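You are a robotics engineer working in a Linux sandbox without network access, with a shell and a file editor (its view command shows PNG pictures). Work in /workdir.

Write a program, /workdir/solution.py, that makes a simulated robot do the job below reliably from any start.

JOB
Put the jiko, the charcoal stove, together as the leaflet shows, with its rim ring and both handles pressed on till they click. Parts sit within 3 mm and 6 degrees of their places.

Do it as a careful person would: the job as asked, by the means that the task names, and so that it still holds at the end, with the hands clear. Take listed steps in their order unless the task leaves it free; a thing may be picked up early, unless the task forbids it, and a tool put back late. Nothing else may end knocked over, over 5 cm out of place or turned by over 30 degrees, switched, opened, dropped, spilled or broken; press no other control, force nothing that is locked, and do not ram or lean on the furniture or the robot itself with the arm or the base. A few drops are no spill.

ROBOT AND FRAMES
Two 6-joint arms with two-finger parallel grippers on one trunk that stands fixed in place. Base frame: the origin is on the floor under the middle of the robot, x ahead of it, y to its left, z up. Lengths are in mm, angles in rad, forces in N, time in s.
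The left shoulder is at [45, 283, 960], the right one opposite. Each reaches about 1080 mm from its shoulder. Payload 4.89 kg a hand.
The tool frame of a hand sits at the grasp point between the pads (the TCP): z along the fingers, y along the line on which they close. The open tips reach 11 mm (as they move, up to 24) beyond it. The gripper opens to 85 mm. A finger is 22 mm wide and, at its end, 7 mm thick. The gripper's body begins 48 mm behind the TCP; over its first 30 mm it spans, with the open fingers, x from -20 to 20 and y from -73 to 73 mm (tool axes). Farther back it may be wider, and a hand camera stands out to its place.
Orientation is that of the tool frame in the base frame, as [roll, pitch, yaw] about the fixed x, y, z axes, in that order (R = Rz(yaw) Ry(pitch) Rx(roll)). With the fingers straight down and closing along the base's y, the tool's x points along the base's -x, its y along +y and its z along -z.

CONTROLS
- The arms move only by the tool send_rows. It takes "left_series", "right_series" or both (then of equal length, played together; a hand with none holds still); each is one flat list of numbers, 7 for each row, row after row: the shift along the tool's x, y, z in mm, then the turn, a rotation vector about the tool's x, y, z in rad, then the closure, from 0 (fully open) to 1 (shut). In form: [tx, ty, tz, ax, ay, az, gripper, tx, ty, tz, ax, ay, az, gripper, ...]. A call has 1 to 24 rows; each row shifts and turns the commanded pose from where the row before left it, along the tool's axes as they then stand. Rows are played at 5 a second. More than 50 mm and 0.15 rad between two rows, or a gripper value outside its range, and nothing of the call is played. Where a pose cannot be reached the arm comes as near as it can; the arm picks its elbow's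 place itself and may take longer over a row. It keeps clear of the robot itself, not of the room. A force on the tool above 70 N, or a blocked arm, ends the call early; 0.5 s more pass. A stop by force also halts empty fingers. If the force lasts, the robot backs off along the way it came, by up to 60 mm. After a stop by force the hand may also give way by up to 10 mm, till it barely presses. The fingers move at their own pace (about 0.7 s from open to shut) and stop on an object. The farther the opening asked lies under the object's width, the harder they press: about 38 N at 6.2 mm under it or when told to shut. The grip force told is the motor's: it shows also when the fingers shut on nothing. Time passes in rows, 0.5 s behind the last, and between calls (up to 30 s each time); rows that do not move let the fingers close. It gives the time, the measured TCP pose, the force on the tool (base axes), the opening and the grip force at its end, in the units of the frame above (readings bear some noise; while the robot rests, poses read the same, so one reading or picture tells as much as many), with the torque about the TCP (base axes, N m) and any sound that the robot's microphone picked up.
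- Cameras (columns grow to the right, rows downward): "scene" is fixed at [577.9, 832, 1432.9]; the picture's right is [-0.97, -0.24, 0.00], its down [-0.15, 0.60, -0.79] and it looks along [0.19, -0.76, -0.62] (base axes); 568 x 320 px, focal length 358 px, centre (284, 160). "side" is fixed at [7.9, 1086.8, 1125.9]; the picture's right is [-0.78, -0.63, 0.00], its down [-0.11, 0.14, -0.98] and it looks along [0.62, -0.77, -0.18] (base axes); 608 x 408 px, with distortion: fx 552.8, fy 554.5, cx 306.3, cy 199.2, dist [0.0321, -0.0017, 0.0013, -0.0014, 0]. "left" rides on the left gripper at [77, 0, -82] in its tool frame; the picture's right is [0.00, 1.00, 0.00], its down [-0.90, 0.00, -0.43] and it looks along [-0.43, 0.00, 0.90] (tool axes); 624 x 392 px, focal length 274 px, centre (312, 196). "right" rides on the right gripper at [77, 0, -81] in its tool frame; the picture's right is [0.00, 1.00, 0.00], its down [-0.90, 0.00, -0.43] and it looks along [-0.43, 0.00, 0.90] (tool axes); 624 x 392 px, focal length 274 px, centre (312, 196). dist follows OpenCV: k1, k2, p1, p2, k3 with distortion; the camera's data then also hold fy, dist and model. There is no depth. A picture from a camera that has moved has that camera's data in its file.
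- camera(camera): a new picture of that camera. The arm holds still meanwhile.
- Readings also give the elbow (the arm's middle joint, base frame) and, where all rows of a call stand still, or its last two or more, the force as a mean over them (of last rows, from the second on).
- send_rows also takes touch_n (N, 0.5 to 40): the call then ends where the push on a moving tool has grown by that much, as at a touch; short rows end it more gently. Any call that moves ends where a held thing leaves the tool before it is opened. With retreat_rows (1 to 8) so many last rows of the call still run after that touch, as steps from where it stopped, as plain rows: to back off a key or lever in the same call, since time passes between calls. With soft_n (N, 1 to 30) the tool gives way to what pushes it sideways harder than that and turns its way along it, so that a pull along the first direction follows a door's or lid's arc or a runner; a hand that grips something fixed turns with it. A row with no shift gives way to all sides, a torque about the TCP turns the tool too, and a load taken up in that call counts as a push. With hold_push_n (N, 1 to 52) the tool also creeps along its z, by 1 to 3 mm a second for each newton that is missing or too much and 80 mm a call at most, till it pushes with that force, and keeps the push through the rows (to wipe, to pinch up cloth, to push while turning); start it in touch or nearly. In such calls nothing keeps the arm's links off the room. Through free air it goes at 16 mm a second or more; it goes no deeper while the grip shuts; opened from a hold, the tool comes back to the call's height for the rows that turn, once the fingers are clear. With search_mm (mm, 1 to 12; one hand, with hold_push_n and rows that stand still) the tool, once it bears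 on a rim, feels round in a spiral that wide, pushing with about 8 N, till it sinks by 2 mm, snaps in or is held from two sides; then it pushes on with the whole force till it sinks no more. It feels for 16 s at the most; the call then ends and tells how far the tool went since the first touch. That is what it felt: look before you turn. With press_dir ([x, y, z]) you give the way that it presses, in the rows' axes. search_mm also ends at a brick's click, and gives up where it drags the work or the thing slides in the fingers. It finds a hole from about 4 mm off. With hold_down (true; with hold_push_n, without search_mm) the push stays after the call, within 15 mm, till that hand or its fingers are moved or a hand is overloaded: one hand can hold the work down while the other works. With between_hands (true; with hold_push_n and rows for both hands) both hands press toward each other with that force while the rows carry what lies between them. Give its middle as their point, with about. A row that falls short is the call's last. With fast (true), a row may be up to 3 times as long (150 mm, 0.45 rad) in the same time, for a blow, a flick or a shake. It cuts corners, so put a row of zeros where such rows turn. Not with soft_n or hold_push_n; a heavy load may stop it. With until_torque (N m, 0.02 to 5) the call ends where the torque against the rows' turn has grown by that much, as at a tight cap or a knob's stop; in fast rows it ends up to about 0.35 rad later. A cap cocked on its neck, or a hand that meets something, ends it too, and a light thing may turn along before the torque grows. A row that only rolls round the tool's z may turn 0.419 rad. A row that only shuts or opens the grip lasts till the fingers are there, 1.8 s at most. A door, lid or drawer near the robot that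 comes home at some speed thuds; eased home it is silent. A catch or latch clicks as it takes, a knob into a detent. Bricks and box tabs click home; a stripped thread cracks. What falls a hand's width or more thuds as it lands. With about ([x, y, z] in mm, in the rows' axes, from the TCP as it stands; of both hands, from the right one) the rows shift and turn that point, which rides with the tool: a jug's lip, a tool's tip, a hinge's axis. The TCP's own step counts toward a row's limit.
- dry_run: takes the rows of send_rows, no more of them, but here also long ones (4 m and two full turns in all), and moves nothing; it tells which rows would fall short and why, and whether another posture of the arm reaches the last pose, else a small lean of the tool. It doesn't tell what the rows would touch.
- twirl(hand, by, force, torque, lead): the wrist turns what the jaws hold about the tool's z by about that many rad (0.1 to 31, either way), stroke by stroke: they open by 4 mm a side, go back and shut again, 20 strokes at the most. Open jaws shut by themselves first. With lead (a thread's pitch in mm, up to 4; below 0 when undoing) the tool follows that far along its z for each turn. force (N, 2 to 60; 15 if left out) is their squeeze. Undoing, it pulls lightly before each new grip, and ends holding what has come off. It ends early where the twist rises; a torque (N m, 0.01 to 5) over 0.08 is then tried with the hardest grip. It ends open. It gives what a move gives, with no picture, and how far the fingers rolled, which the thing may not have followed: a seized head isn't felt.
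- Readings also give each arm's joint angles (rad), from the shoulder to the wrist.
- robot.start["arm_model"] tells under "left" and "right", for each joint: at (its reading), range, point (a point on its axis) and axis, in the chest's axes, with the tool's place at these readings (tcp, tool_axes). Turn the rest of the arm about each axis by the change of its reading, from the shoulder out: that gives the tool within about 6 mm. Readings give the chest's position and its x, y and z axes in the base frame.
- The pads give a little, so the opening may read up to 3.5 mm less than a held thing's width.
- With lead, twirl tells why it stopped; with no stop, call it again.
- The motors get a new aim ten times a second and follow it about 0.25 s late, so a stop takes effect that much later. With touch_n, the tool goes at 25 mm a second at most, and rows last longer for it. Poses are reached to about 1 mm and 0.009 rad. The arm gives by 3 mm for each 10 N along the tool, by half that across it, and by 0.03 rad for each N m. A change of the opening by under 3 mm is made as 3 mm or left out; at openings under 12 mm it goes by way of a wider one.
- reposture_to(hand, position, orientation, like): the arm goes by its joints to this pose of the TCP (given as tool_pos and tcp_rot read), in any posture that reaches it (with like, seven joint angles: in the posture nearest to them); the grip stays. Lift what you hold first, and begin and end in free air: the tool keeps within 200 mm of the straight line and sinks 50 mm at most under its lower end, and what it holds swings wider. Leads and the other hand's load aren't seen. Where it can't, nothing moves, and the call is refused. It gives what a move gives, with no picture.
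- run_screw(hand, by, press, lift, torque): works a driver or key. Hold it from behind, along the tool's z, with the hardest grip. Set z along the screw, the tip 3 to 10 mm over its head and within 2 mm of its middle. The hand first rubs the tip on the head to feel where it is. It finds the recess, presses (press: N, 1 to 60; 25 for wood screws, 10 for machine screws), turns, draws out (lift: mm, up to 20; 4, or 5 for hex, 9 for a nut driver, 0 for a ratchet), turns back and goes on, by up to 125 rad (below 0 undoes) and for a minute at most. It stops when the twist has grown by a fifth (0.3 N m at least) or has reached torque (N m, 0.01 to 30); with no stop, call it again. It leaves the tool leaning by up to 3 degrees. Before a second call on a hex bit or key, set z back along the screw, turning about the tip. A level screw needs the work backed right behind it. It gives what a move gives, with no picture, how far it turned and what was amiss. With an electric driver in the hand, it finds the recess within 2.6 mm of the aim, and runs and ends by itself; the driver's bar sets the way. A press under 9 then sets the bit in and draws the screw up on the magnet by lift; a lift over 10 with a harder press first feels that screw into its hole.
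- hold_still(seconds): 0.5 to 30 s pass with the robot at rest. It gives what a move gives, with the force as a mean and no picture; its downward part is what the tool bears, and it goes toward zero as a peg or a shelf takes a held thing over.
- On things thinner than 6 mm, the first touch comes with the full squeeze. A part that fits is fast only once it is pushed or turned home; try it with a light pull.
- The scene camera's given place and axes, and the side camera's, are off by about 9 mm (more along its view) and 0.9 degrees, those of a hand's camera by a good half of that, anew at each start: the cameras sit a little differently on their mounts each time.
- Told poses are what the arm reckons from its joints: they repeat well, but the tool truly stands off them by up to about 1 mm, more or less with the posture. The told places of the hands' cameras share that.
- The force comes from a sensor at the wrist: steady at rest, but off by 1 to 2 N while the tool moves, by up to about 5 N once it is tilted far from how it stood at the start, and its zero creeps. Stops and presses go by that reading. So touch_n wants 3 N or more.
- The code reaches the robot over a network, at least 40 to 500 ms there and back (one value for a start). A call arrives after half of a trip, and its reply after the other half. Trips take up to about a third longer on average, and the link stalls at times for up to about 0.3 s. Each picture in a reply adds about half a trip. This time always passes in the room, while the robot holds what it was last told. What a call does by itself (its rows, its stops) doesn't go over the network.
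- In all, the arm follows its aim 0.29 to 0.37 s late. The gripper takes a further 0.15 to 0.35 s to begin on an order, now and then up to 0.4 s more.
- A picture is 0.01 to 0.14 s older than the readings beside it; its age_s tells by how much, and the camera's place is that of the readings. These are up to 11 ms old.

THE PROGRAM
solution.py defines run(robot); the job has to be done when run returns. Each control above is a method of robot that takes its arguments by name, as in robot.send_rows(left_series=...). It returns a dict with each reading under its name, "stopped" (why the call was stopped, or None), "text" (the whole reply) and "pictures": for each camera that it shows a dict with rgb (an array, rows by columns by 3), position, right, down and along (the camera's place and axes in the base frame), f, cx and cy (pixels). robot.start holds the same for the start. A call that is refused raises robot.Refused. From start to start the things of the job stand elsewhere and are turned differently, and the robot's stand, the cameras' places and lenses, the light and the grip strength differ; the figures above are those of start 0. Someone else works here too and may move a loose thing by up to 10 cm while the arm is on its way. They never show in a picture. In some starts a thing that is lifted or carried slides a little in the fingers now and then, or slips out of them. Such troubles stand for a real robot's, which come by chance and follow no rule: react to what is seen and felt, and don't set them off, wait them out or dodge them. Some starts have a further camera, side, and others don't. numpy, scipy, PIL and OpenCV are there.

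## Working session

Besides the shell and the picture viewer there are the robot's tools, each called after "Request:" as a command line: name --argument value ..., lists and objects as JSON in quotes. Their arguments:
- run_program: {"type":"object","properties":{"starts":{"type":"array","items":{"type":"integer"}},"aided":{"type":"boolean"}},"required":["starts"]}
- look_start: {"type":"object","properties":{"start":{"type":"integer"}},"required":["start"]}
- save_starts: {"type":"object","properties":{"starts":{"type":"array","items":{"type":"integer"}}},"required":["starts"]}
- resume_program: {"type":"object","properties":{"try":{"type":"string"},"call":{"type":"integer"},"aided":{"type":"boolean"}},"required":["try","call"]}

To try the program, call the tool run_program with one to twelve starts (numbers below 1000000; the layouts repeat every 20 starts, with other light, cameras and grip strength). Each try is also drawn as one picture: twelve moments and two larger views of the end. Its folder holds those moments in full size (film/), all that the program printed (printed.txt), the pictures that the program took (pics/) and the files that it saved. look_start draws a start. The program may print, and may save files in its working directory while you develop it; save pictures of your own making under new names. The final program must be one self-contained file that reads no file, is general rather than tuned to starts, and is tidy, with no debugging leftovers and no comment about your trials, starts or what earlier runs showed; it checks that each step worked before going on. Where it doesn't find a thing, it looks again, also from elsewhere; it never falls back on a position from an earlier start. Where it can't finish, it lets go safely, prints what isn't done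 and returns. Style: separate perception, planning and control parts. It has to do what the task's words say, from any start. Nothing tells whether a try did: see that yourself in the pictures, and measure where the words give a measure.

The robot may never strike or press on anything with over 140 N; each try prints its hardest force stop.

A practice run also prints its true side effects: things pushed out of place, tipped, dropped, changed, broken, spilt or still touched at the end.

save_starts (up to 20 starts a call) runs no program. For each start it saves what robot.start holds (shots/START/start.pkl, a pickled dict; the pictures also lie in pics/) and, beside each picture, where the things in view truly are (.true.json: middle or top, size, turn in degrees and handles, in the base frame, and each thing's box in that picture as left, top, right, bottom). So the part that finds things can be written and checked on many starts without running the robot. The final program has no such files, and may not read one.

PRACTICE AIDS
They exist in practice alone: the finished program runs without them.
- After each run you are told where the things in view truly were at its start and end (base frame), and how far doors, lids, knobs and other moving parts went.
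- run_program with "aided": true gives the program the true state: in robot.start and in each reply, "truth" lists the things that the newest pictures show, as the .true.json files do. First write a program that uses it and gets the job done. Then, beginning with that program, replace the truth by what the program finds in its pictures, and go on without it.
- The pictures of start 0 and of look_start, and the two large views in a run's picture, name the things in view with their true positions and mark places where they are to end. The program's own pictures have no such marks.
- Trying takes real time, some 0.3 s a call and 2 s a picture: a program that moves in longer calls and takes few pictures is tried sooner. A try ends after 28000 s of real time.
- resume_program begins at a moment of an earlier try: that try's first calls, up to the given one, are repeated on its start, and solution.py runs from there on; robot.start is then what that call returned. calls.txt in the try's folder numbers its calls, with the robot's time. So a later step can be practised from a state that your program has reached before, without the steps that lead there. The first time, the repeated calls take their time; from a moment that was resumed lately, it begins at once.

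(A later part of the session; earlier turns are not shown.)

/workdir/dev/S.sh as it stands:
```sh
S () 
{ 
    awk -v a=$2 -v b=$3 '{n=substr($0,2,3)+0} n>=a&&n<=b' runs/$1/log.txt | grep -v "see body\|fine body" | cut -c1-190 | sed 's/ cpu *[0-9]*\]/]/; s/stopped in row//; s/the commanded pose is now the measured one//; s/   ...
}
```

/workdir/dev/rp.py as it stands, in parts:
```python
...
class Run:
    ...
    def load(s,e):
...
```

Request:
run_program --starts '[284,285,286,287,288,289,290,291,292,293,294,295]' --aided true

```text
start 284: the program ran to its end; ended at 1001 s after 467 calls; force stops 0; side effects: none; picture: runs/022_start284/film.png
truly, at the start (base frame, mm): jiko body middle [862.0, -25.0, 799.0], turned -90.0 degrees; ash pan middle [828.0, -430.0, 768.0], turned -90.0 degrees; clay liner middle [830.0, -285.0, 786.0], turned -90.0 degrees; iron grate middle [651.0, -172.0, 762.0], turned -144.0 degrees; pot rest middle [667.0, 380.0, 781.0], turned -94.0 degrees; pot rest middle [661.0, 293.0, 781.0], turned -94.0 degrees; pot rest middle [655.0, 206.0, 781.0], turned -94.0 degrees; rim ring middle [828.0, 235.0, 763.0], turned -5.0 degrees; wooden handle middle [804.0, -522.0, 747.0], turned 150.0 degrees; wooden handle middle [657.0, -370.0, 780.0], turned -168.0 degrees; rim board middle [781.0, 288.0, 756.0], turned -94.0 degrees; liner board middle [780.0, -330.0, 756.0], turned -90.0 degrees
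truly, at the end (base frame, mm): jiko body middle [806.0, 1.0, 799.0], turned -91.0 degrees; ash pan middle [746.0, 2.0, 765.0], turned -91.0 degrees; clay liner middle [800.0, 1.0, 837.0], turned -54.0 degrees; iron grate middle [798.0, 2.0, 827.0], turned -138.0 degrees; pot rest middle [756.0, -72.0, 861.0], turned -120.0 degrees; pot rest middle [757.0, 75.0, 861.0], turned 119.0 degrees; pot rest middle [884.0, 0.0, 861.0], turned -1.0 degrees; rim ring middle [799.0, 1.0, 864.0], turned -15.0 degrees; wooden handle middle [800.0, 129.0, 844.0], turned -91.0 degrees; wooden handle middle [798.0, -127.0, 844.0], turned -90.0 degrees; liner board middle [780.0, -330.0, 756.0], turned -90.0 degrees
306 the pot rest left the left hand
317 the pot rest was not where it was last seen

start 285: the program ran to its end; ended at 954 s after 467 calls; force stops 0; side effects: none; picture: runs/022_start285/film.png
truly, at the start (base frame, mm): jiko body middle [871.0, 36.0, 799.0], turned -3.0 degrees; ash pan middle [878.0, -380.0, 768.0], turned -90.0 degrees; clay liner middle [880.0, -235.0, 786.0], turned -90.0 degrees; iron grate middle [706.0, -190.0, 764.0], turned 176.0 degrees; pot rest middle [710.0, 419.0, 781.0], turned -92.0 degrees; pot rest middle [706.0, 332.0, 781.0], turned -92.0 degrees; pot rest middle [703.0, 245.0, 781.0], turned -92.0 degrees; rim ring middle [872.0, 284.0, 763.0], turned 173.0 degrees; wooden handle middle [792.0, -450.0, 750.0], turned -140.0 degrees; wooden handle middle [745.0, -346.0, 756.0], turned 14.0 degrees
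truly, at the end (base frame, mm): jiko body middle [855.0, 41.0, 799.0], turned -90.0 degrees; ash pan middle [795.0, 40.0, 765.0], turned -90.0 degrees; clay liner middle [847.0, 40.0, 837.0], turned -65.0 degrees; iron grate middle [849.0, 40.0, 827.0], turned -169.0 degrees; pot rest middle [805.0, -33.0, 861.0], turned -120.0 degrees; pot rest middle [806.0, 115.0, 861.0], turned 120.0 degrees; pot rest middle [933.0, 40.0, 861.0], turned 0.0 degrees; rim ring middle [848.0, 41.0, 864.0], turned 145.0 degrees; wooden handle middle [849.0, 169.0, 844.0], turned -90.0 degrees; wooden handle middle [847.0, -87.0, 844.0], turned 90.0 degrees
31 the body has been moved

start 286: the program ran to its end; ended at 1219 s after 575 calls; force stops 0; side effects: none; picture: runs/022_start286/film.png
truly, at the start (base frame, mm): jiko body middle [848.0, 36.0, 799.0], turned 8.0 degrees; ash pan middle [891.0, -375.0, 768.0], turned -89.0 degrees; clay liner middle [892.0, -230.0, 786.0], turned -89.0 degrees; iron grate middle [713.0, -183.0, 764.0], turned -69.0 degrees; pot rest middle [698.0, 432.0, 781.0], turned -92.0 degrees; pot rest middle [695.0, 345.0, 781.0], turned -92.0 degrees; pot rest middle [693.0, 258.0, 781.0], turned -92.0 degrees; rim ring middle [859.0, 319.0, 763.0], turned -53.0 degrees; wooden handle middle [714.0, -433.0, 752.0], turned -67.0 degrees; wooden handle middle [867.0, -463.0, 747.0], turned 109.0 degrees; liner board middle [842.0, -275.0, 756.0], turned -89.0 degrees; rim board middle [815.0, 345.0, 756.0], turned -92.0 degrees
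truly, at the end (base frame, mm): jiko body middle [855.0, 40.0, 799.0], turned -90.0 degrees; ash pan middle [795.0, 40.0, 765.0], turned -90.0 degrees; clay liner middle [849.0, 40.0, 837.0], turned -51.0 degrees; iron grate middle [848.0, 40.0, 827.0], turned -21.0 degrees; pot rest middle [806.0, -34.0, 861.0], turned -120.0 degrees; pot rest middle [806.0, 114.0, 861.0], turned 120.0 degrees; pot rest middle [933.0, 40.0, 861.0], turned 1.0 degrees; rim ring middle [848.0, 40.0, 864.0], turned -57.0 degrees; wooden handle middle [848.0, -88.0, 844.0], turned -90.0 degrees; wooden handle middle [848.0, 168.0, 844.0], turned -90.0 degrees; rim board middle [776.0, 338.0, 756.0], turned -99.0 degrees
305 the pot rest left the left hand
316 the pot rest was not where it was last seen
342 no pot rest is to be seen
368 no pot rest is to be seen
391 no pot rest is to be seen
424 the pot rest has been moved

start 287: the program ran to its end; ended at 895 s after 455 calls; force stops 0; side effects: none; picture: runs/022_start287/film.png
truly, at the start (base frame, mm): jiko body middle [930.0, -110.0, 799.0], turned -93.0 degrees; ash pan middle [887.0, -601.0, 765.0], turned -18.0 degrees; clay liner middle [891.0, -386.0, 786.0], turned -91.0 degrees; iron grate middle [719.0, -276.0, 763.0], turned -155.0 degrees; pot rest middle [720.0, 274.0, 781.0], turned -91.0 degrees; pot rest middle [718.0, 187.0, 781.0], turned -91.0 degrees; pot rest middle [715.0, 100.0, 781.0], turned -91.0 degrees; rim ring middle [905.0, 198.0, 763.0], turned -79.0 degrees; wooden handle middle [688.0, -580.0, 752.0], turned -74.0 degrees; wooden handle middle [758.0, -480.0, 756.0], turned 168.0 degrees; rim board middle [838.0, 187.0, 756.0], turned -91.0 degrees
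truly, at the end (base frame, mm): jiko body middle [853.0, -99.0, 799.0], turned -91.0 degrees; ash pan middle [794.0, -99.0, 765.0], turned -91.0 degrees; clay liner middle [848.0, -99.0, 837.0], turned -64.0 degrees; iron grate middle [846.0, -99.0, 827.0], turned -151.0 degrees; pot rest middle [802.0, -172.0, 861.0], turned -120.0 degrees; pot rest middle [805.0, -25.0, 861.0], turned 119.0 degrees; pot rest middle [931.0, -100.0, 861.0], turned -1.0 degrees; rim ring middle [847.0, -99.0, 864.0], turned -95.0 degrees; wooden handle middle [848.0, 29.0, 844.0], turned -91.0 degrees; wooden handle middle [845.0, -227.0, 844.0], turned 90.0 degrees; liner board middle [840.0, -430.0, 756.0], turned -91.0 degrees

start 288: the program ran to its end; ended at 940 s after 475 calls; force stops 0; side effects: none; picture: runs/022_start288/film.png
truly, at the start (base frame, mm): jiko body middle [877.0, -9.0, 799.0], turned 2.0 degrees; ash pan middle [867.0, -442.0, 768.0], turned -97.0 degrees; clay liner middle [886.0, -298.0, 786.0], turned -97.0 degrees; iron grate middle [741.0, -251.0, 764.0], turned -97.0 degrees; pot rest middle [697.0, 370.0, 781.0], turned -83.0 degrees; pot rest middle [708.0, 284.0, 781.0], turned -83.0 degrees; pot rest middle [719.0, 198.0, 781.0], turned -83.0 degrees; rim ring middle [868.0, 386.0, 763.0], turned 62.0 degrees; wooden handle middle [724.0, -354.0, 782.0], turned -97.0 degrees; wooden handle middle [728.0, -468.0, 753.0], turned 90.0 degrees; rim board middle [827.0, 303.0, 756.0], turned -83.0 degrees; liner board middle [831.0, -337.0, 756.0], turned -97.0 degrees
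truly, at the end (base frame, mm): jiko body middle [858.0, -1.0, 799.0], turned -89.0 degrees; ash pan middle [799.0, -3.0, 765.0], turned -89.0 degrees; clay liner middle [853.0, 0.0, 837.0], turned -70.0 degrees; iron grate middle [852.0, 0.0, 827.0], turned -86.0 degrees; pot rest middle [811.0, -76.0, 861.0], turned -119.0 degrees; pot rest middle [807.0, 72.0, 861.0], turned 119.0 degrees; pot rest middle [937.0, 1.0, 861.0], turned 1.0 degrees; rim ring middle [852.0, -1.0, 864.0], turned 21.0 degrees; wooden handle middle [854.0, -129.0, 844.0], turned 91.0 degrees; wooden handle middle [849.0, 127.0, 844.0], turned 91.0 degrees
356 the handle left the right hand

start 289: the program ran to its end; ended at 910 s after 461 calls; force stops 0; side effects: none; picture: runs/022_start289/film.png
truly, at the start (base frame, mm): jiko body middle [820.0, 124.0, 799.0], turned -2.0 degrees; ash pan middle [828.0, -330.0, 768.0], turned -90.0 degrees; clay liner middle [830.0, -185.0, 786.0], turned -90.0 degrees; iron grate middle [642.0, -76.0, 762.0], turned -1.0 degrees; pot rest middle [658.0, 485.0, 781.0], turned -92.0 degrees; pot rest middle [655.0, 398.0, 781.0], turned -92.0 degrees; pot rest middle [651.0, 311.0, 781.0], turned -92.0 degrees; rim ring middle [840.0, 402.0, 763.0], turned 12.0 degrees; wooden handle middle [702.0, -430.0, 747.0], turned 163.0 degrees; wooden handle middle [647.0, -349.0, 756.0], turned -174.0 degrees; liner board middle [780.0, -230.0, 756.0], turned -90.0 degrees; rim board middle [775.0, 397.0, 756.0], turned -92.0 degrees
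truly, at the end (base frame, mm): jiko body middle [807.0, 100.0, 799.0], turned -89.0 degrees; ash pan middle [747.0, 99.0, 765.0], turned -89.0 degrees; clay liner middle [802.0, 100.0, 837.0], turned -60.0 degrees; iron grate middle [801.0, 99.0, 827.0], turned 12.0 degrees; pot rest middle [759.0, 25.0, 861.0], turned -119.0 degrees; pot rest middle [756.0, 172.0, 861.0], turned 121.0 degrees; pot rest middle [885.0, 100.0, 861.0], turned 1.0 degrees; rim ring middle [800.0, 99.0, 864.0], turned -19.0 degrees; wooden handle middle [798.0, 227.0, 844.0], turned -89.0 degrees; wooden handle middle [802.0, -29.0, 844.0], turned 91.0 degrees; rim board middle [775.0, 397.0, 756.0], turned -92.0 degrees

start 290: the program ran to its end; ended at 1100 s after 486 calls; force stops 0; side effects: none; picture: runs/022_start290/film.png
truly, at the start (base frame, mm): jiko body middle [865.0, 28.0, 799.0], turned -86.0 degrees; ash pan middle [805.0, -474.0, 764.0], turned -16.0 degrees; clay liner middle [858.0, -242.0, 786.0], turned -7.0 degrees; iron grate middle [646.0, -177.0, 764.0], turned 7.0 degrees; pot rest middle [647.0, 436.0, 781.0], turned -87.0 degrees; pot rest middle [652.0, 349.0, 781.0], turned -87.0 degrees; pot rest middle [657.0, 262.0, 781.0], turned -87.0 degrees; rim ring middle [837.0, 396.0, 763.0], turned -14.0 degrees; wooden handle middle [671.0, -356.0, 770.0], turned -90.0 degrees; wooden handle middle [628.0, -444.0, 751.0], turned 103.0 degrees; rim board middle [772.0, 359.0, 756.0], turned -87.0 degrees; liner board middle [780.0, -280.0, 756.0], turned -90.0 degrees
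truly, at the end (base frame, mm): jiko body middle [804.0, 38.0, 799.0], turned -89.0 degrees; ash pan middle [745.0, 37.0, 765.0], turned -90.0 degrees; clay liner middle [799.0, 37.0, 837.0], turned 31.0 degrees; iron grate middle [797.0, 37.0, 827.0], turned 18.0 degrees; pot rest middle [756.0, -36.0, 861.0], turned -120.0 degrees; pot rest middle [754.0, 111.0, 861.0], turned 121.0 degrees; pot rest middle [882.0, 39.0, 861.0], turned 1.0 degrees; rim ring middle [797.0, 38.0, 864.0], turned -33.0 degrees; wooden handle middle [799.0, -90.0, 844.0], turned -89.0 degrees; wooden handle middle [796.0, 166.0, 844.0], turned 91.0 degrees; rim board middle [772.0, 359.0, 756.0], turned -87.0 degrees
65 the ash pan has shifted
178 the rim ring left the left hand
194 the rim ring was not gripped as meant

start 291: the program ran to its end; ended at 983 s after 468 calls; force stops 0; side effects: none; picture: runs/022_start291/film.png
truly, at the start (base frame, mm): jiko body middle [825.0, 10.0, 799.0], turned -2.0 degrees; ash pan middle [828.0, -430.0, 768.0], turned -90.0 degrees; clay liner middle [830.0, -285.0, 786.0], turned -90.0 degrees; iron grate middle [680.0, -255.0, 764.0], turned -90.0 degrees; pot rest middle [676.0, 384.0, 781.0], turned -89.0 degrees; pot rest middle [677.0, 297.0, 781.0], turned -89.0 degrees; pot rest middle [678.0, 210.0, 781.0], turned -89.0 degrees; rim ring middle [845.0, 324.0, 763.0], turned -171.0 degrees; wooden handle middle [649.0, -377.0, 756.0], turned 137.0 degrees; wooden handle middle [703.0, -473.0, 754.0], turned -155.0 degrees; rim board middle [797.0, 302.0, 756.0], turned -89.0 degrees
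truly, at the end (base frame, mm): jiko body middle [800.0, -2.0, 799.0], turned -88.0 degrees; ash pan middle [741.0, -5.0, 765.0], turned -88.0 degrees; clay liner middle [794.0, -1.0, 837.0], turned -53.0 degrees; iron grate middle [794.0, -1.0, 827.0], turned -78.0 degrees; pot rest middle [753.0, -77.0, 861.0], turned -118.0 degrees; pot rest middle [749.0, 70.0, 861.0], turned 121.0 degrees; pot rest middle [879.0, 1.0, 861.0], turned 0.0 degrees; rim ring middle [794.0, -2.0, 864.0], turned 160.0 degrees; wooden handle middle [797.0, -130.0, 844.0], turned 92.0 degrees; wooden handle middle [790.0, 126.0, 844.0], turned -88.0 degrees; liner board middle [780.0, -330.0, 756.0], turned -90.0 degrees
105 the clay liner left the right hand

start 292: the program ran to its end; ended at 971 s after 472 calls; force stops 0; side effects: none; picture: runs/022_start292/film.png
truly, at the start (base frame, mm): jiko body middle [866.0, -88.0, 799.0], turned -91.0 degrees; ash pan middle [814.0, -578.0, 764.0], turned -31.0 degrees; clay liner middle [818.0, -345.0, 786.0], turned -92.0 degrees; iron grate middle [632.0, -298.0, 764.0], turned 79.0 degrees; pot rest middle [678.0, 298.0, 781.0], turned -91.0 degrees; pot rest middle [676.0, 211.0, 781.0], turned -91.0 degrees; pot rest middle [674.0, 124.0, 781.0], turned -91.0 degrees; rim ring middle [806.0, 173.0, 763.0], turned 175.0 degrees; wooden handle middle [657.0, -519.0, 754.0], turned 88.0 degrees; wooden handle middle [726.0, -480.0, 756.0], turned 74.0 degrees
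truly, at the end (base frame, mm): jiko body middle [801.0, -60.0, 799.0], turned -90.0 degrees; ash pan middle [742.0, -60.0, 765.0], turned -90.0 degrees; clay liner middle [795.0, -59.0, 837.0], turned -55.0 degrees; iron grate middle [794.0, -60.0, 827.0], turned 94.0 degrees; pot rest middle [752.0, -134.0, 861.0], turned -121.0 degrees; pot rest middle [753.0, 14.0, 861.0], turned 120.0 degrees; pot rest middle [879.0, -61.0, 861.0], turned 0.0 degrees; rim ring middle [795.0, -60.0, 864.0], turned 169.0 degrees; wooden handle middle [795.0, 68.0, 844.0], turned -90.0 degrees; wooden handle middle [794.0, -188.0, 844.0], turned 90.0 degrees; liner board middle [766.0, -388.0, 756.0], turned -92.0 degrees

start 293: the program ran to its end; ended at 898 s after 433 calls; force stops 0; side effects: none; picture: runs/022_start293/film.png
truly, at the start (base frame, mm): jiko body middle [863.0, -25.0, 799.0], turned -99.0 degrees; ash pan middle [719.0, -530.0, 759.0], turned 93.0 degrees; clay liner middle [830.0, -285.0, 786.0], turned -90.0 degrees; iron grate middle [638.0, -144.0, 760.0], turned -125.0 degrees; pot rest middle [658.0, 378.0, 781.0], turned -90.0 degrees; pot rest middle [658.0, 291.0, 781.0], turned -90.0 degrees; pot rest middle [659.0, 204.0, 781.0], turned -90.0 degrees; rim ring middle [829.0, 375.0, 763.0], turned -59.0 degrees; wooden handle middle [675.0, -360.0, 782.0], turned -90.0 degrees; wooden handle middle [728.0, -425.0, 774.0], turned 84.0 degrees; rim board middle [778.0, 295.0, 756.0], turned -90.0 degrees; liner board middle [780.0, -330.0, 756.0], turned -90.0 degrees
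truly, at the end (base frame, mm): jiko body middle [803.0, 2.0, 799.0], turned -91.0 degrees; ash pan middle [744.0, 2.0, 765.0], turned -91.0 degrees; clay liner middle [798.0, 2.0, 837.0], turned -59.0 degrees; iron grate middle [797.0, 2.0, 827.0], turned -119.0 degrees; pot rest middle [753.0, -71.0, 861.0], turned -121.0 degrees; pot rest middle [756.0, 76.0, 861.0], turned 119.0 degrees; pot rest middle [882.0, 0.0, 861.0], turned -1.0 degrees; rim ring middle [797.0, 2.0, 864.0], turned -65.0 degrees; wooden handle middle [794.0, -126.0, 844.0], turned -91.0 degrees; wooden handle middle [799.0, 130.0, 844.0], turned 90.0 degrees; liner board middle [780.0, -330.0, 756.0], turned -90.0 degrees; rim board middle [778.0, 295.0, 756.0], turned -90.0 degrees

start 294: the program ran to its end; ended at 1062 s after 471 calls; force stops 0; side effects: none; picture: runs/022_start294/film.png
truly, at the start (base frame, mm): jiko body middle [827.0, 30.0, 799.0], turned 98.0 degrees; ash pan middle [853.0, -461.0, 765.0], turned -179.0 degrees; clay liner middle [880.0, -235.0, 786.0], turned -90.0 degrees; iron grate middle [730.0, -205.0, 764.0], turned -90.0 degrees; pot rest middle [724.0, 444.0, 781.0], turned -93.0 degrees; pot rest middle [719.0, 357.0, 781.0], turned -93.0 degrees; pot rest middle [714.0, 270.0, 781.0], turned -93.0 degrees; rim ring middle [866.0, 403.0, 763.0], turned 0.0 degrees; wooden handle middle [744.0, -475.0, 747.0], turned 56.0 degrees; wooden handle middle [706.0, -300.0, 780.0], turned 90.0 degrees; rim board middle [839.0, 353.0, 756.0], turned -93.0 degrees; liner board middle [830.0, -280.0, 756.0], turned -90.0 degrees
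truly, at the end (base frame, mm): jiko body middle [852.0, 41.0, 799.0], turned -91.0 degrees; ash pan middle [792.0, 42.0, 765.0], turned -91.0 degrees; clay liner middle [846.0, 41.0, 837.0], turned -54.0 degrees; iron grate middle [846.0, 42.0, 827.0], turned -74.0 degrees; pot rest middle [802.0, -32.0, 861.0], turned -120.0 degrees; pot rest middle [804.0, 115.0, 861.0], turned 119.0 degrees; pot rest middle [930.0, 41.0, 861.0], turned -1.0 degrees; rim ring middle [846.0, 41.0, 864.0], turned -19.0 degrees; wooden handle middle [847.0, 169.0, 844.0], turned -91.0 degrees; wooden handle middle [844.0, -87.0, 844.0], turned 90.0 degrees

start 295: the program ran to its end; ended at 859 s after 453 calls; force stops 0; side effects: none; picture: runs/022_start295/film.png
truly, at the start (base frame, mm): jiko body middle [800.0, -14.0, 799.0], turned -18.0 degrees; ash pan middle [712.0, -508.0, 765.0], turned -170.0 degrees; clay liner middle [858.0, -285.0, 786.0], turned 170.0 degrees; iron grate middle [638.0, -254.0, 764.0], turned -139.0 degrees; pot rest middle [673.0, 386.0, 781.0], turned -94.0 degrees; pot rest middle [668.0, 299.0, 781.0], turned -94.0 degrees; pot rest middle [662.0, 213.0, 781.0], turned -94.0 degrees; rim ring middle [834.0, 360.0, 763.0], turned 161.0 degrees; wooden handle middle [675.0, -360.0, 782.0], turned -90.0 degrees; wooden handle middle [794.0, -519.0, 747.0], turned -20.0 degrees; rim board middle [788.0, 295.0, 756.0], turned -94.0 degrees; liner board middle [780.0, -330.0, 756.0], turned -90.0 degrees
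truly, at the end (base frame, mm): jiko body middle [804.0, -1.0, 799.0], turned -89.0 degrees; ash pan middle [744.0, -1.0, 765.0], turned -89.0 degrees; clay liner middle [799.0, -1.0, 837.0], turned -160.0 degrees; iron grate middle [797.0, -2.0, 827.0], turned -128.0 degrees; pot rest middle [756.0, -76.0, 861.0], turned -119.0 degrees; pot rest middle [753.0, 71.0, 861.0], turned 121.0 degrees; pot rest middle [882.0, 0.0, 861.0], turned 2.0 degrees; rim ring middle [797.0, -1.0, 864.0], turned 157.0 degrees; wooden handle middle [800.0, -129.0, 844.0], turned -89.0 degrees; wooden handle middle [795.0, 127.0, 844.0], turned -89.0 degrees; liner board middle [780.0, -330.0, 756.0], turned -90.0 degrees
```

```bash
cd /workdir; python dev/fin.py 022; for d in runs/022*; do echo -n "$(grep -c 'heard snap' $d/log.txt) "; done; echo; grep -h heard runs/022*/log.txt | grep -v "heard None\|heard snap" | cut -c1-200; . dev/S.sh; S 022_start286 240 460 | cut -c1-170
```

```text
022_start284   pan(-0.0,0.4,0|0) line(0.0,1.0,0|0) grat(-0.9,-1.1,0|0) ring(0.1,-0.0,0|0) rest(0.2,0.7,0|0) rest(0.4,-0.8,0|0) rest(-0.4,-0.0,0|0) hand(0.3,-1.3,0|0) hand(-0.1,1.2,0|0)
022_start285   pan(1.0,0.5,0|0) line(1.0,-1.0,0|0) grat(1.0,1.0,0|0) ring(-0.0,-0.0,0|0) rest(0.4,-0.5,0|0) rest(-0.4,0.5,0|0) rest(1.0,-0.0,0|0) hand(0.2,1.0,0|0) hand(-0.2,-1.0,0|0)
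022_start286   pan(-0.0,0.5,0|0) line(0.0,1.0,0|0) grat(-0.0,-0.0,0|0) ring(-0.0,-0.0,0|0) rest(0.4,0.5,0|0) rest(-0.4,0.5,0|0) rest(-0.0,-0.0,0|0) hand(-0.2,-0.0,0|0) hand(0.2,-0.0,0|0)
022_start287   pan(1.0,1.0,0|0) line(0.0,1.5,0|0) grat(0.1,-0.5,0|0) ring(0.1,0.5,0|0) rest(0.2,-0.8,0|1) rest(0.4,-0.3,0|0) rest(-0.4,-0.5,0|0) hand(0.3,-0.8,0|0) hand(-0.1,0.7,0|0)
022_start288   pan(1.0,0.9,0|0) line(-1.0,1.5,0|0) grat(-1.1,0.5,0|0) ring(-0.1,0.5,0|0) rest(0.6,0.6,0|2) rest(-0.2,-0.8,0|0) rest(-0.6,0.5,0|0) hand(-0.2,0.2,0|0) hand(0.1,-0.3,0|0)
022_start289   pan(-0.5,0.4,0|0) line(-0.5,2.0,0|0) grat(0.5,0.9,0|0) ring(0.4,-0.1,0|0) rest(0.1,0.2,0|0) rest(0.3,-0.3,0|0) rest(0.9,-0.1,0|0) hand(0.6,0.2,0|0) hand(0.3,-0.3,0|0)
022_start290   pan(0.0,1.4,0|0) line(1.0,1.9,0|0) grat(0.9,-0.1,0|0) ring(-0.1,-0.0,0|0) rest(-0.4,0.2,0|0) rest(-0.2,0.7,0|0) rest(0.4,-0.0,0|0) hand(-0.2,-0.3,0|0) hand(0.1,1.2,0|0)
022_start291   pan(1.0,0.9,0|0) line(-1.1,0.5,0|0) grat(-1.1,0.5,0|0) ring(-0.1,0.5,0|0) rest(-0.2,-0.6,0|0) rest(-0.0,0.5,0|0) rest(-0.1,0.5,0|2) hand(-0.3,-1.0,0|0) hand(0.0,0.9,0|0)
022_start292   pan(-0.0,1.0,0|0) line(-1.0,0.5,0|0) grat(-0.0,-0.5,0|0) ring(0.0,0.5,0|0) rest(0.4,-0.0,0|0) rest(-0.4,1.0,0|0) rest(1.0,-0.5,0|0) hand(0.2,0.5,0|0) hand(-0.2,-0.5,0|0)
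022_start293   pan(1.0,1.0,0|0) line(0.0,1.5,0|0) grat(0.1,0.5,0|0) ring(0.1,0.5,0|0) rest(0.2,0.2,0|0) rest(0.4,0.7,0|0) rest(0.6,0.5,0|0) hand(-0.1,-0.3,0|0) hand(0.2,0.2,0|0)
022_start294   pan(-0.0,-0.1,0|0) line(0.1,0.5,0|0) grat(-0.9,0.4,0|0) ring(0.1,0.5,0|0) rest(0.2,0.2,0|0) rest(0.4,-0.3,0|0) rest(-1.4,-0.6,0|0) hand(0.3,-0.8,0|0) hand(-0.1,0.7,0|0)
022_start295   pan(-1.0,0.5,0|0) line(-0.0,2.0,0|0) grat(0.9,-0.1,0|0) ring(-0.1,-0.0,0|0) rest(0.6,0.1,0|0) rest(0.8,-0.3,0|0) rest(0.4,-0.0,0|0) hand(-0.2,0.7,0|0) hand(0.1,0.2,0|0)
3 3 3 3 3 3 3 3 3 3 3 3 
[305   635s cpu  52]        stopped in row 17 (left hand): the held thing left the tool; the commanded pose is now the measured one | heard thud l [ 738.9  193.9 1019.8] F[ 0.4  0.4 -0.4] w0.0
[356   712s cpu  57]        stopped in row 9 (right hand): the held thing left the tool; the commanded pose is now the measured one | heard thud r [ 830.2 -165.2  950.5] F[-0.1 -0.2  0.1] w0.0
[240 504s] see pot rest 48/0.82 moved 0.3mm 0.1d err [ 1.3 0.6 -0.3] yaw 0 tilt 0/0
[240 504s] fine pot rest moved 0.4mm 0.0d err [ 1.5 0.5 -0.7] yaw 0 tilt 0/0 
[245 511s] see pot rest 87/0.89 moved 0.6mm 0.1d err [ 0.7 0.2 -0.5] yaw 0 tilt 0/0
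[245 511s] fine pot rest moved 0.5mm 0.1d err [ 0.6 -0.1 -0.9] yaw 0 tilt 0/0 
[246 513s] aimed [952.6 39.4 920.2] remaining 23.6
[247 516s] 12 (left hand): TOUCH | heard None l [952.3 39.9 897.4] F[0.3 0.1 2.2] w7.9
[247 516s] let_go l [952.3 39.9 897.4] F[0.3 0.1 2.2] w7.9 remaining 0.8
[250 524s] check 
[254 529s] see pot rest 133/0.96 moved 0.5mm 0.4d err [ 0.7 -0. -0.9] yaw 0 tilt 0/1
[254 529s] fine pot rest moved 0.3mm 0.2d err [ 0.6 0. -1.2] yaw 0 tilt 0/1 SEAT 1.1mm 0.5d [ 1.1 -0.2 0.2]
[254 529s] fill ======== pot rest 5
[258 538s] see pot rest 88/0.93 moved 0.9mm 1.4d err [ 0.4 0.6 -0.5] yaw 0 tilt 3/3
[258 538s] close_in pot rest w8 pt[ 1.5 0. 56. ] l [694.3 320.5 820.3] lean 3 slack 0.78
[261 547s] see pot rest 23/0.89 moved 1.0mm 0.7d err [ 1. 0.7 -1.3] yaw 0 tilt 3/3
[261 547s] fine pot rest moved 0.8mm 0.3d err [ 0.9 0.6 -1.2] yaw 0 tilt 3/3 
[266 557s] widths [7.9] [array([-1.4, 0.3, 0.2])]
[268 560s] see pot rest 26/0.94 moved 0.6mm 0.6d err [-0.3 1.1 -1.7] yaw 0 tilt 4/3
[268 560s] insert l [792.9 138.6 898.9] lean 1 slack 0.80
[268 560s] aim 
[273 571s] see pot rest 71/0.91 moved 1.2mm 0.8d err [-0.2 -0.5 -1.3] yaw -0 tilt 1/1
[273 571s] fine pot rest moved 0.4mm 0.2d err [-0.3 -0.1 -1.4] yaw 0 tilt 1/1 
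[279 582s] see pot rest 59/0.87 moved 0.9mm 0.1d err [ 1. -0.2 -0.1] yaw 0 tilt 0/0
[279 582s] fine pot rest moved 0.8mm 0.2d err [ 0.4 0.2 -0.3] yaw 0 tilt 0/0 
[282 587s] aimed [793.7 136. 922. ] remaining 24.2
[283 590s] 12 (left hand): TOUCH | heard None l [793.4 136.1 898.8] F[-0.5 0.8 1. ] w7.9
[283 590s] let_go l [793.4 136.1 898.8] F[-0.5 0.8 1. ] w7.9 remaining 1.0
[286 597s] check 
[290 602s] see pot rest 105/0.95 moved 0.8mm 0.4d err [ 0.3 -0. -0.7] yaw 0 tilt 0/0
[290 602s] fine pot rest moved 0.5mm 0.1d err [ 0.3 -0. -1.1] yaw 0 tilt 0/0 SEAT 0.5mm 0.4d [0. 0.4 0.3]
[290 602s] fill ======== pot rest 6
[294 613s] see pot rest 97/0.94 moved 1.1mm 3.2d err [ 0.9 -0.1 -0.2] yaw 0 tilt 4/3
[294 613s] close_in pot rest w8 pt[ 1.5 0. 56. ] l [695.9 406.3 820.2] lean 4 slack 0.73
[296 616s] see pot rest 29/0.88 moved 1.1mm 2.0d err [ 0.7 -1.1 0.3] yaw 0 tilt 5/3
[296 616s] fine pot rest moved 0.9mm 0.9d err [ 1. 0.1 -1.1] yaw 0 tilt 4/3 
[302 627s] widths [7.9] [array([-0.1, 0.2, -0.4])]
[304 630s] see pot rest 2/0.56 23/0.86 moved 14.8mm 8.9d err [ 1.6 11.8 -8.5] yaw 1 tilt 6/2
[304 630s] insert l [787.9 -62.4 909.7] lean 9 slack 0.32
[304 630s] aim 
[305 635s] 17 (left hand): the held thing left the tool; | heard thud l [ 738.9 193.9 1019.8] F[ 0.4 0.4 -0.4] w0
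[305 635s] SETBACK the pot rest left the left hand
[305 635s] recover 
[306 637s] fill ======== pot rest 6
[310 646s] see pot rest -107/0.01 moved 0.0mm 0.0d err [-55.5 115.1 -87.3] yaw 134 tilt 3/0
[316 660s] SETBACK the pot rest was not where it was last seen
[316 660s] recover 
[316 660s] fill ======== pot rest 6
[316 660s] survey 
[342 723s] SETBACK no pot rest is to be seen
[342 723s] recover 
[342 723s] fill ======== pot rest 6
[342 723s] survey 
[368 783s] SETBACK no pot rest is to be seen
[368 783s] recover 
[368 783s] fill ======== pot rest 6
[368 783s] survey 
[391 829s] SETBACK no pot rest is to be seen
[391 829s] recover 
[391 829s] fill ======== pot rest 6
[391 829s] survey 
[417 890s] found pot rest 49/0.72 err [-0.1 0.4 -0.9] yaw 0 tilt 4/3
[421 903s] see pot rest 42/0.72 39/0.72 moved 12.3mm 23.7d err [-12.1 3.1 -0.1] yaw -1 tilt 25/3
[421 903s] close_in pot rest w8 pt[ 1.5 0. 56. ] l [671.2 416.5 815.2] lean 29 slack 0.49
[424 911s] see pot rest 1/0.49 moved 0.0mm 0.0d err [-12.1 3.1 -0.1] yaw -1 tilt 25/3
[424 911s] SETBACK the pot rest has been moved
[424 911s] recover 
[424 911s] fill ======== pot rest 6
[428 918s] see pot rest 60/0.78 57/0.77 moved 14.1mm 25.1d err [ 1.7 0.2 -0.8] yaw -1 tilt 3/3
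[428 918s] close_in pot rest w8 pt[ 1.5 0. 56. ] r [666.8 403.3 816. ] lean 42 slack 0.22
[433 933s] see pot rest 18/0.63 moved 0.7mm 1.9d err [ 1.2 0.6 -0.5] yaw 0 tilt 2/3
[433 933s] fine pot rest moved 0.8mm 0.5d err [ 1.8 0.9 -0.5] yaw -0 tilt 3/3 
[439 944s] widths [7.9] [array([-0.2, 0.5, 0.5])]
[441 947s] see pot rest 24/0.90 moved 0.9mm 2.0d err [ 1. 0.1 -1.2] yaw 0 tilt 5/3
[441 947s] insert r [786.3 -66.8 893.4] lean 47 slack 0.52
[441 947s] aim 
[446 958s] see pot rest 44/0.89 moved 1.2mm 1.9d err [ 0.9 -0. 0. ] yaw -1 tilt 1/2
[446 958s] fine pot rest moved 0.5mm 0.3d err [ 0.8 -0.5 0.2] yaw -1 tilt 2/2 
[454 969s] see pot rest 100/0.92 moved 0.8mm 0.9d err [ 1.2 0.1 -0. ] yaw -0 tilt 0/0
[454 969s] fine pot rest moved 1.0mm 0.5d err [0.9 0.2 0.9] yaw 0 tilt 0/0 
[455 972s] aimed [787.7 -66. 916.8] remaining 23.8
[456 975s] 12 (right hand): TOUCH | heard None r [787.6 -66.2 894.6] F[-0.5 -0.2 2.1] w7.9
[456 975s] let_go r [787.6 -66.2 894.6] F[-0.5 -0.2 2.1] w7.9 remaining 1.7
[459 983s] check 
```

```bash
cd /workdir && python - <<'E'
import pickle
P=pickle.load(open('runs/022_start286/log.pkl','rb'))['pics']; last=None
for p in P:
    s=[(t['name'][:8],tuple(t['centre']),t['yaw'],t['tilt']) for t in p['truth'] if t['name']=='rim board']
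    if s and s[-1]!=last: print(p['call'],s[-1]); last=s[-1]
print()
for p in P:
    if 285<p['call']<440: print(p['call'],p['side'][0],sorted({(tuple(t['centre']),t['yaw'],t['tilt']) for t in p['truth'] if t['name']=='pot rest' and t['centre'][2]<850}))
E
```

```text
4 ('rim boar', (815.0, 345.0, 756.0), -92.0, 0)
304 ('rim boar', (813.0, 349.0, 783.0), -92.0, 8)
308 ('rim boar', (776.0, 338.0, 756.0), -99.0, 0)

287 l [((698.0, 432.0, 780.0), -92.0, 3)]
288 r [((698.0, 432.0, 780.0), -92.0, 3)]
290 l [((698.0, 432.0, 780.0), -92.0, 3)]
292 l [((698.0, 432.0, 780.0), -92.0, 3)]
294 l [((698.0, 432.0, 780.0), -92.0, 3)]
296 l [((698.0, 432.0, 780.0), -92.0, 3)]
304 l [((697.0, 434.0, 826.0), -92.0, 2)]
308 l [((671.0, 439.0, 780.0), -99.0, 3)]
310 l [((671.0, 439.0, 780.0), -99.0, 3)]
312 l [((671.0, 439.0, 780.0), -99.0, 3)]
314 l [((671.0, 439.0, 780.0), -99.0, 3)]
316 l [((671.0, 439.0, 780.0), -99.0, 3)]
318 l [((671.0, 439.0, 780.0), -99.0, 3)]
320 l [((671.0, 439.0, 780.0), -99.0, 3)]
322 l [((671.0, 439.0, 780.0), -99.0, 3)]
324 l [((671.0, 439.0, 780.0), -99.0, 3)]
326 l [((671.0, 439.0, 780.0), -99.0, 3)]
328 l [((671.0, 439.0, 780.0), -99.0, 3)]
330 r [((671.0, 439.0, 780.0), -99.0, 3)]
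332 r [((671.0, 439.0, 780.0), -99.0, 3)]
335 r [((671.0, 439.0, 780.0), -99.0, 3)]
338 r [((671.0, 439.0, 780.0), -99.0, 3)]
340 r [((671.0, 439.0, 780.0), -99.0, 3)]
342 r [((671.0, 439.0, 780.0), -99.0, 3)]
344 l [((671.0, 439.0, 780.0), -99.0, 3)]
346 l [((671.0, 439.0, 780.0), -99.0, 3)]
349 l [((671.0, 439.0, 780.0), -99.0, 3)]
352 l [((671.0, 439.0, 780.0), -99.0, 3)]
354 l [((671.0, 439.0, 780.0), -99.0, 3)]
356 l [((671.0, 439.0, 780.0), -99.0, 3)]
358 r [((671.0, 439.0, 780.0), -99.0, 3)]
360 r [((671.0, 439.0, 780.0), -99.0, 3)]
362 r [((671.0, 439.0, 780.0), -99.0, 3)]
364 r [((671.0, 439.0, 780.0), -99.0, 3)]
366 r [((671.0, 439.0, 780.0), -99.0, 3)]
368 r [((671.0, 439.0, 780.0), -99.0, 3)]
370 l [((671.0, 439.0, 780.0), -99.0, 3)]
372 l [((671.0, 439.0, 780.0), -99.0, 3)]
374 l [((671.0, 439.0, 780.0), -99.0, 3)]
376 l [((671.0, 439.0, 780.0), -99.0, 3)]
378 l [((671.0, 439.0, 780.0), -99.0, 3)]
381 l [((671.0, 439.0, 780.0), -99.0, 3)]
383 r [((671.0, 439.0, 780.0), -99.0, 3)]
385 r [((671.0, 439.0, 780.0), -99.0, 3)]
387 r [((671.0, 439.0, 780.0), -99.0, 3)]
389 r [((671.0, 439.0, 780.0), -99.0, 3)]
391 r [((671.0, 439.0, 780.0), -99.0, 3)]
393 l [((671.0, 439.0, 780.0), -99.0, 3)]
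395 l [((671.0, 439.0, 780.0), -99.0, 3)]
398 l [((671.0, 439.0, 780.0), -99.0, 3)]
401 l [((671.0, 439.0, 780.0), -99.0, 3)]
403 l [((671.0, 439.0, 780.0), -99.0, 3)]
405 l [((671.0, 439.0, 780.0), -99.0, 3)]
407 r [((671.0, 439.0, 780.0), -99.0, 3)]
409 r [((671.0, 439.0, 780.0), -99.0, 3)]
411 r [((671.0, 439.0, 780.0), -99.0, 3)]
413 r [((671.0, 439.0, 780.0), -99.0, 3)]
415 r [((671.0, 439.0, 780.0), -99.0, 3)]
417 r [((671.0, 439.0, 780.0), -99.0, 3)]
419 l [((671.0, 439.0, 780.0), -99.0, 3)]
421 l [((671.0, 439.0, 780.0), -99.0, 3)]
424 l [((671.0, 439.0, 780.0), -99.0, 3)]
426 l [((671.0, 439.0, 780.0), -99.0, 3)]
428 l [((671.0, 439.0, 780.0), -99.0, 3)]
433 r [((671.0, 439.0, 780.0), -99.0, 3)]
```

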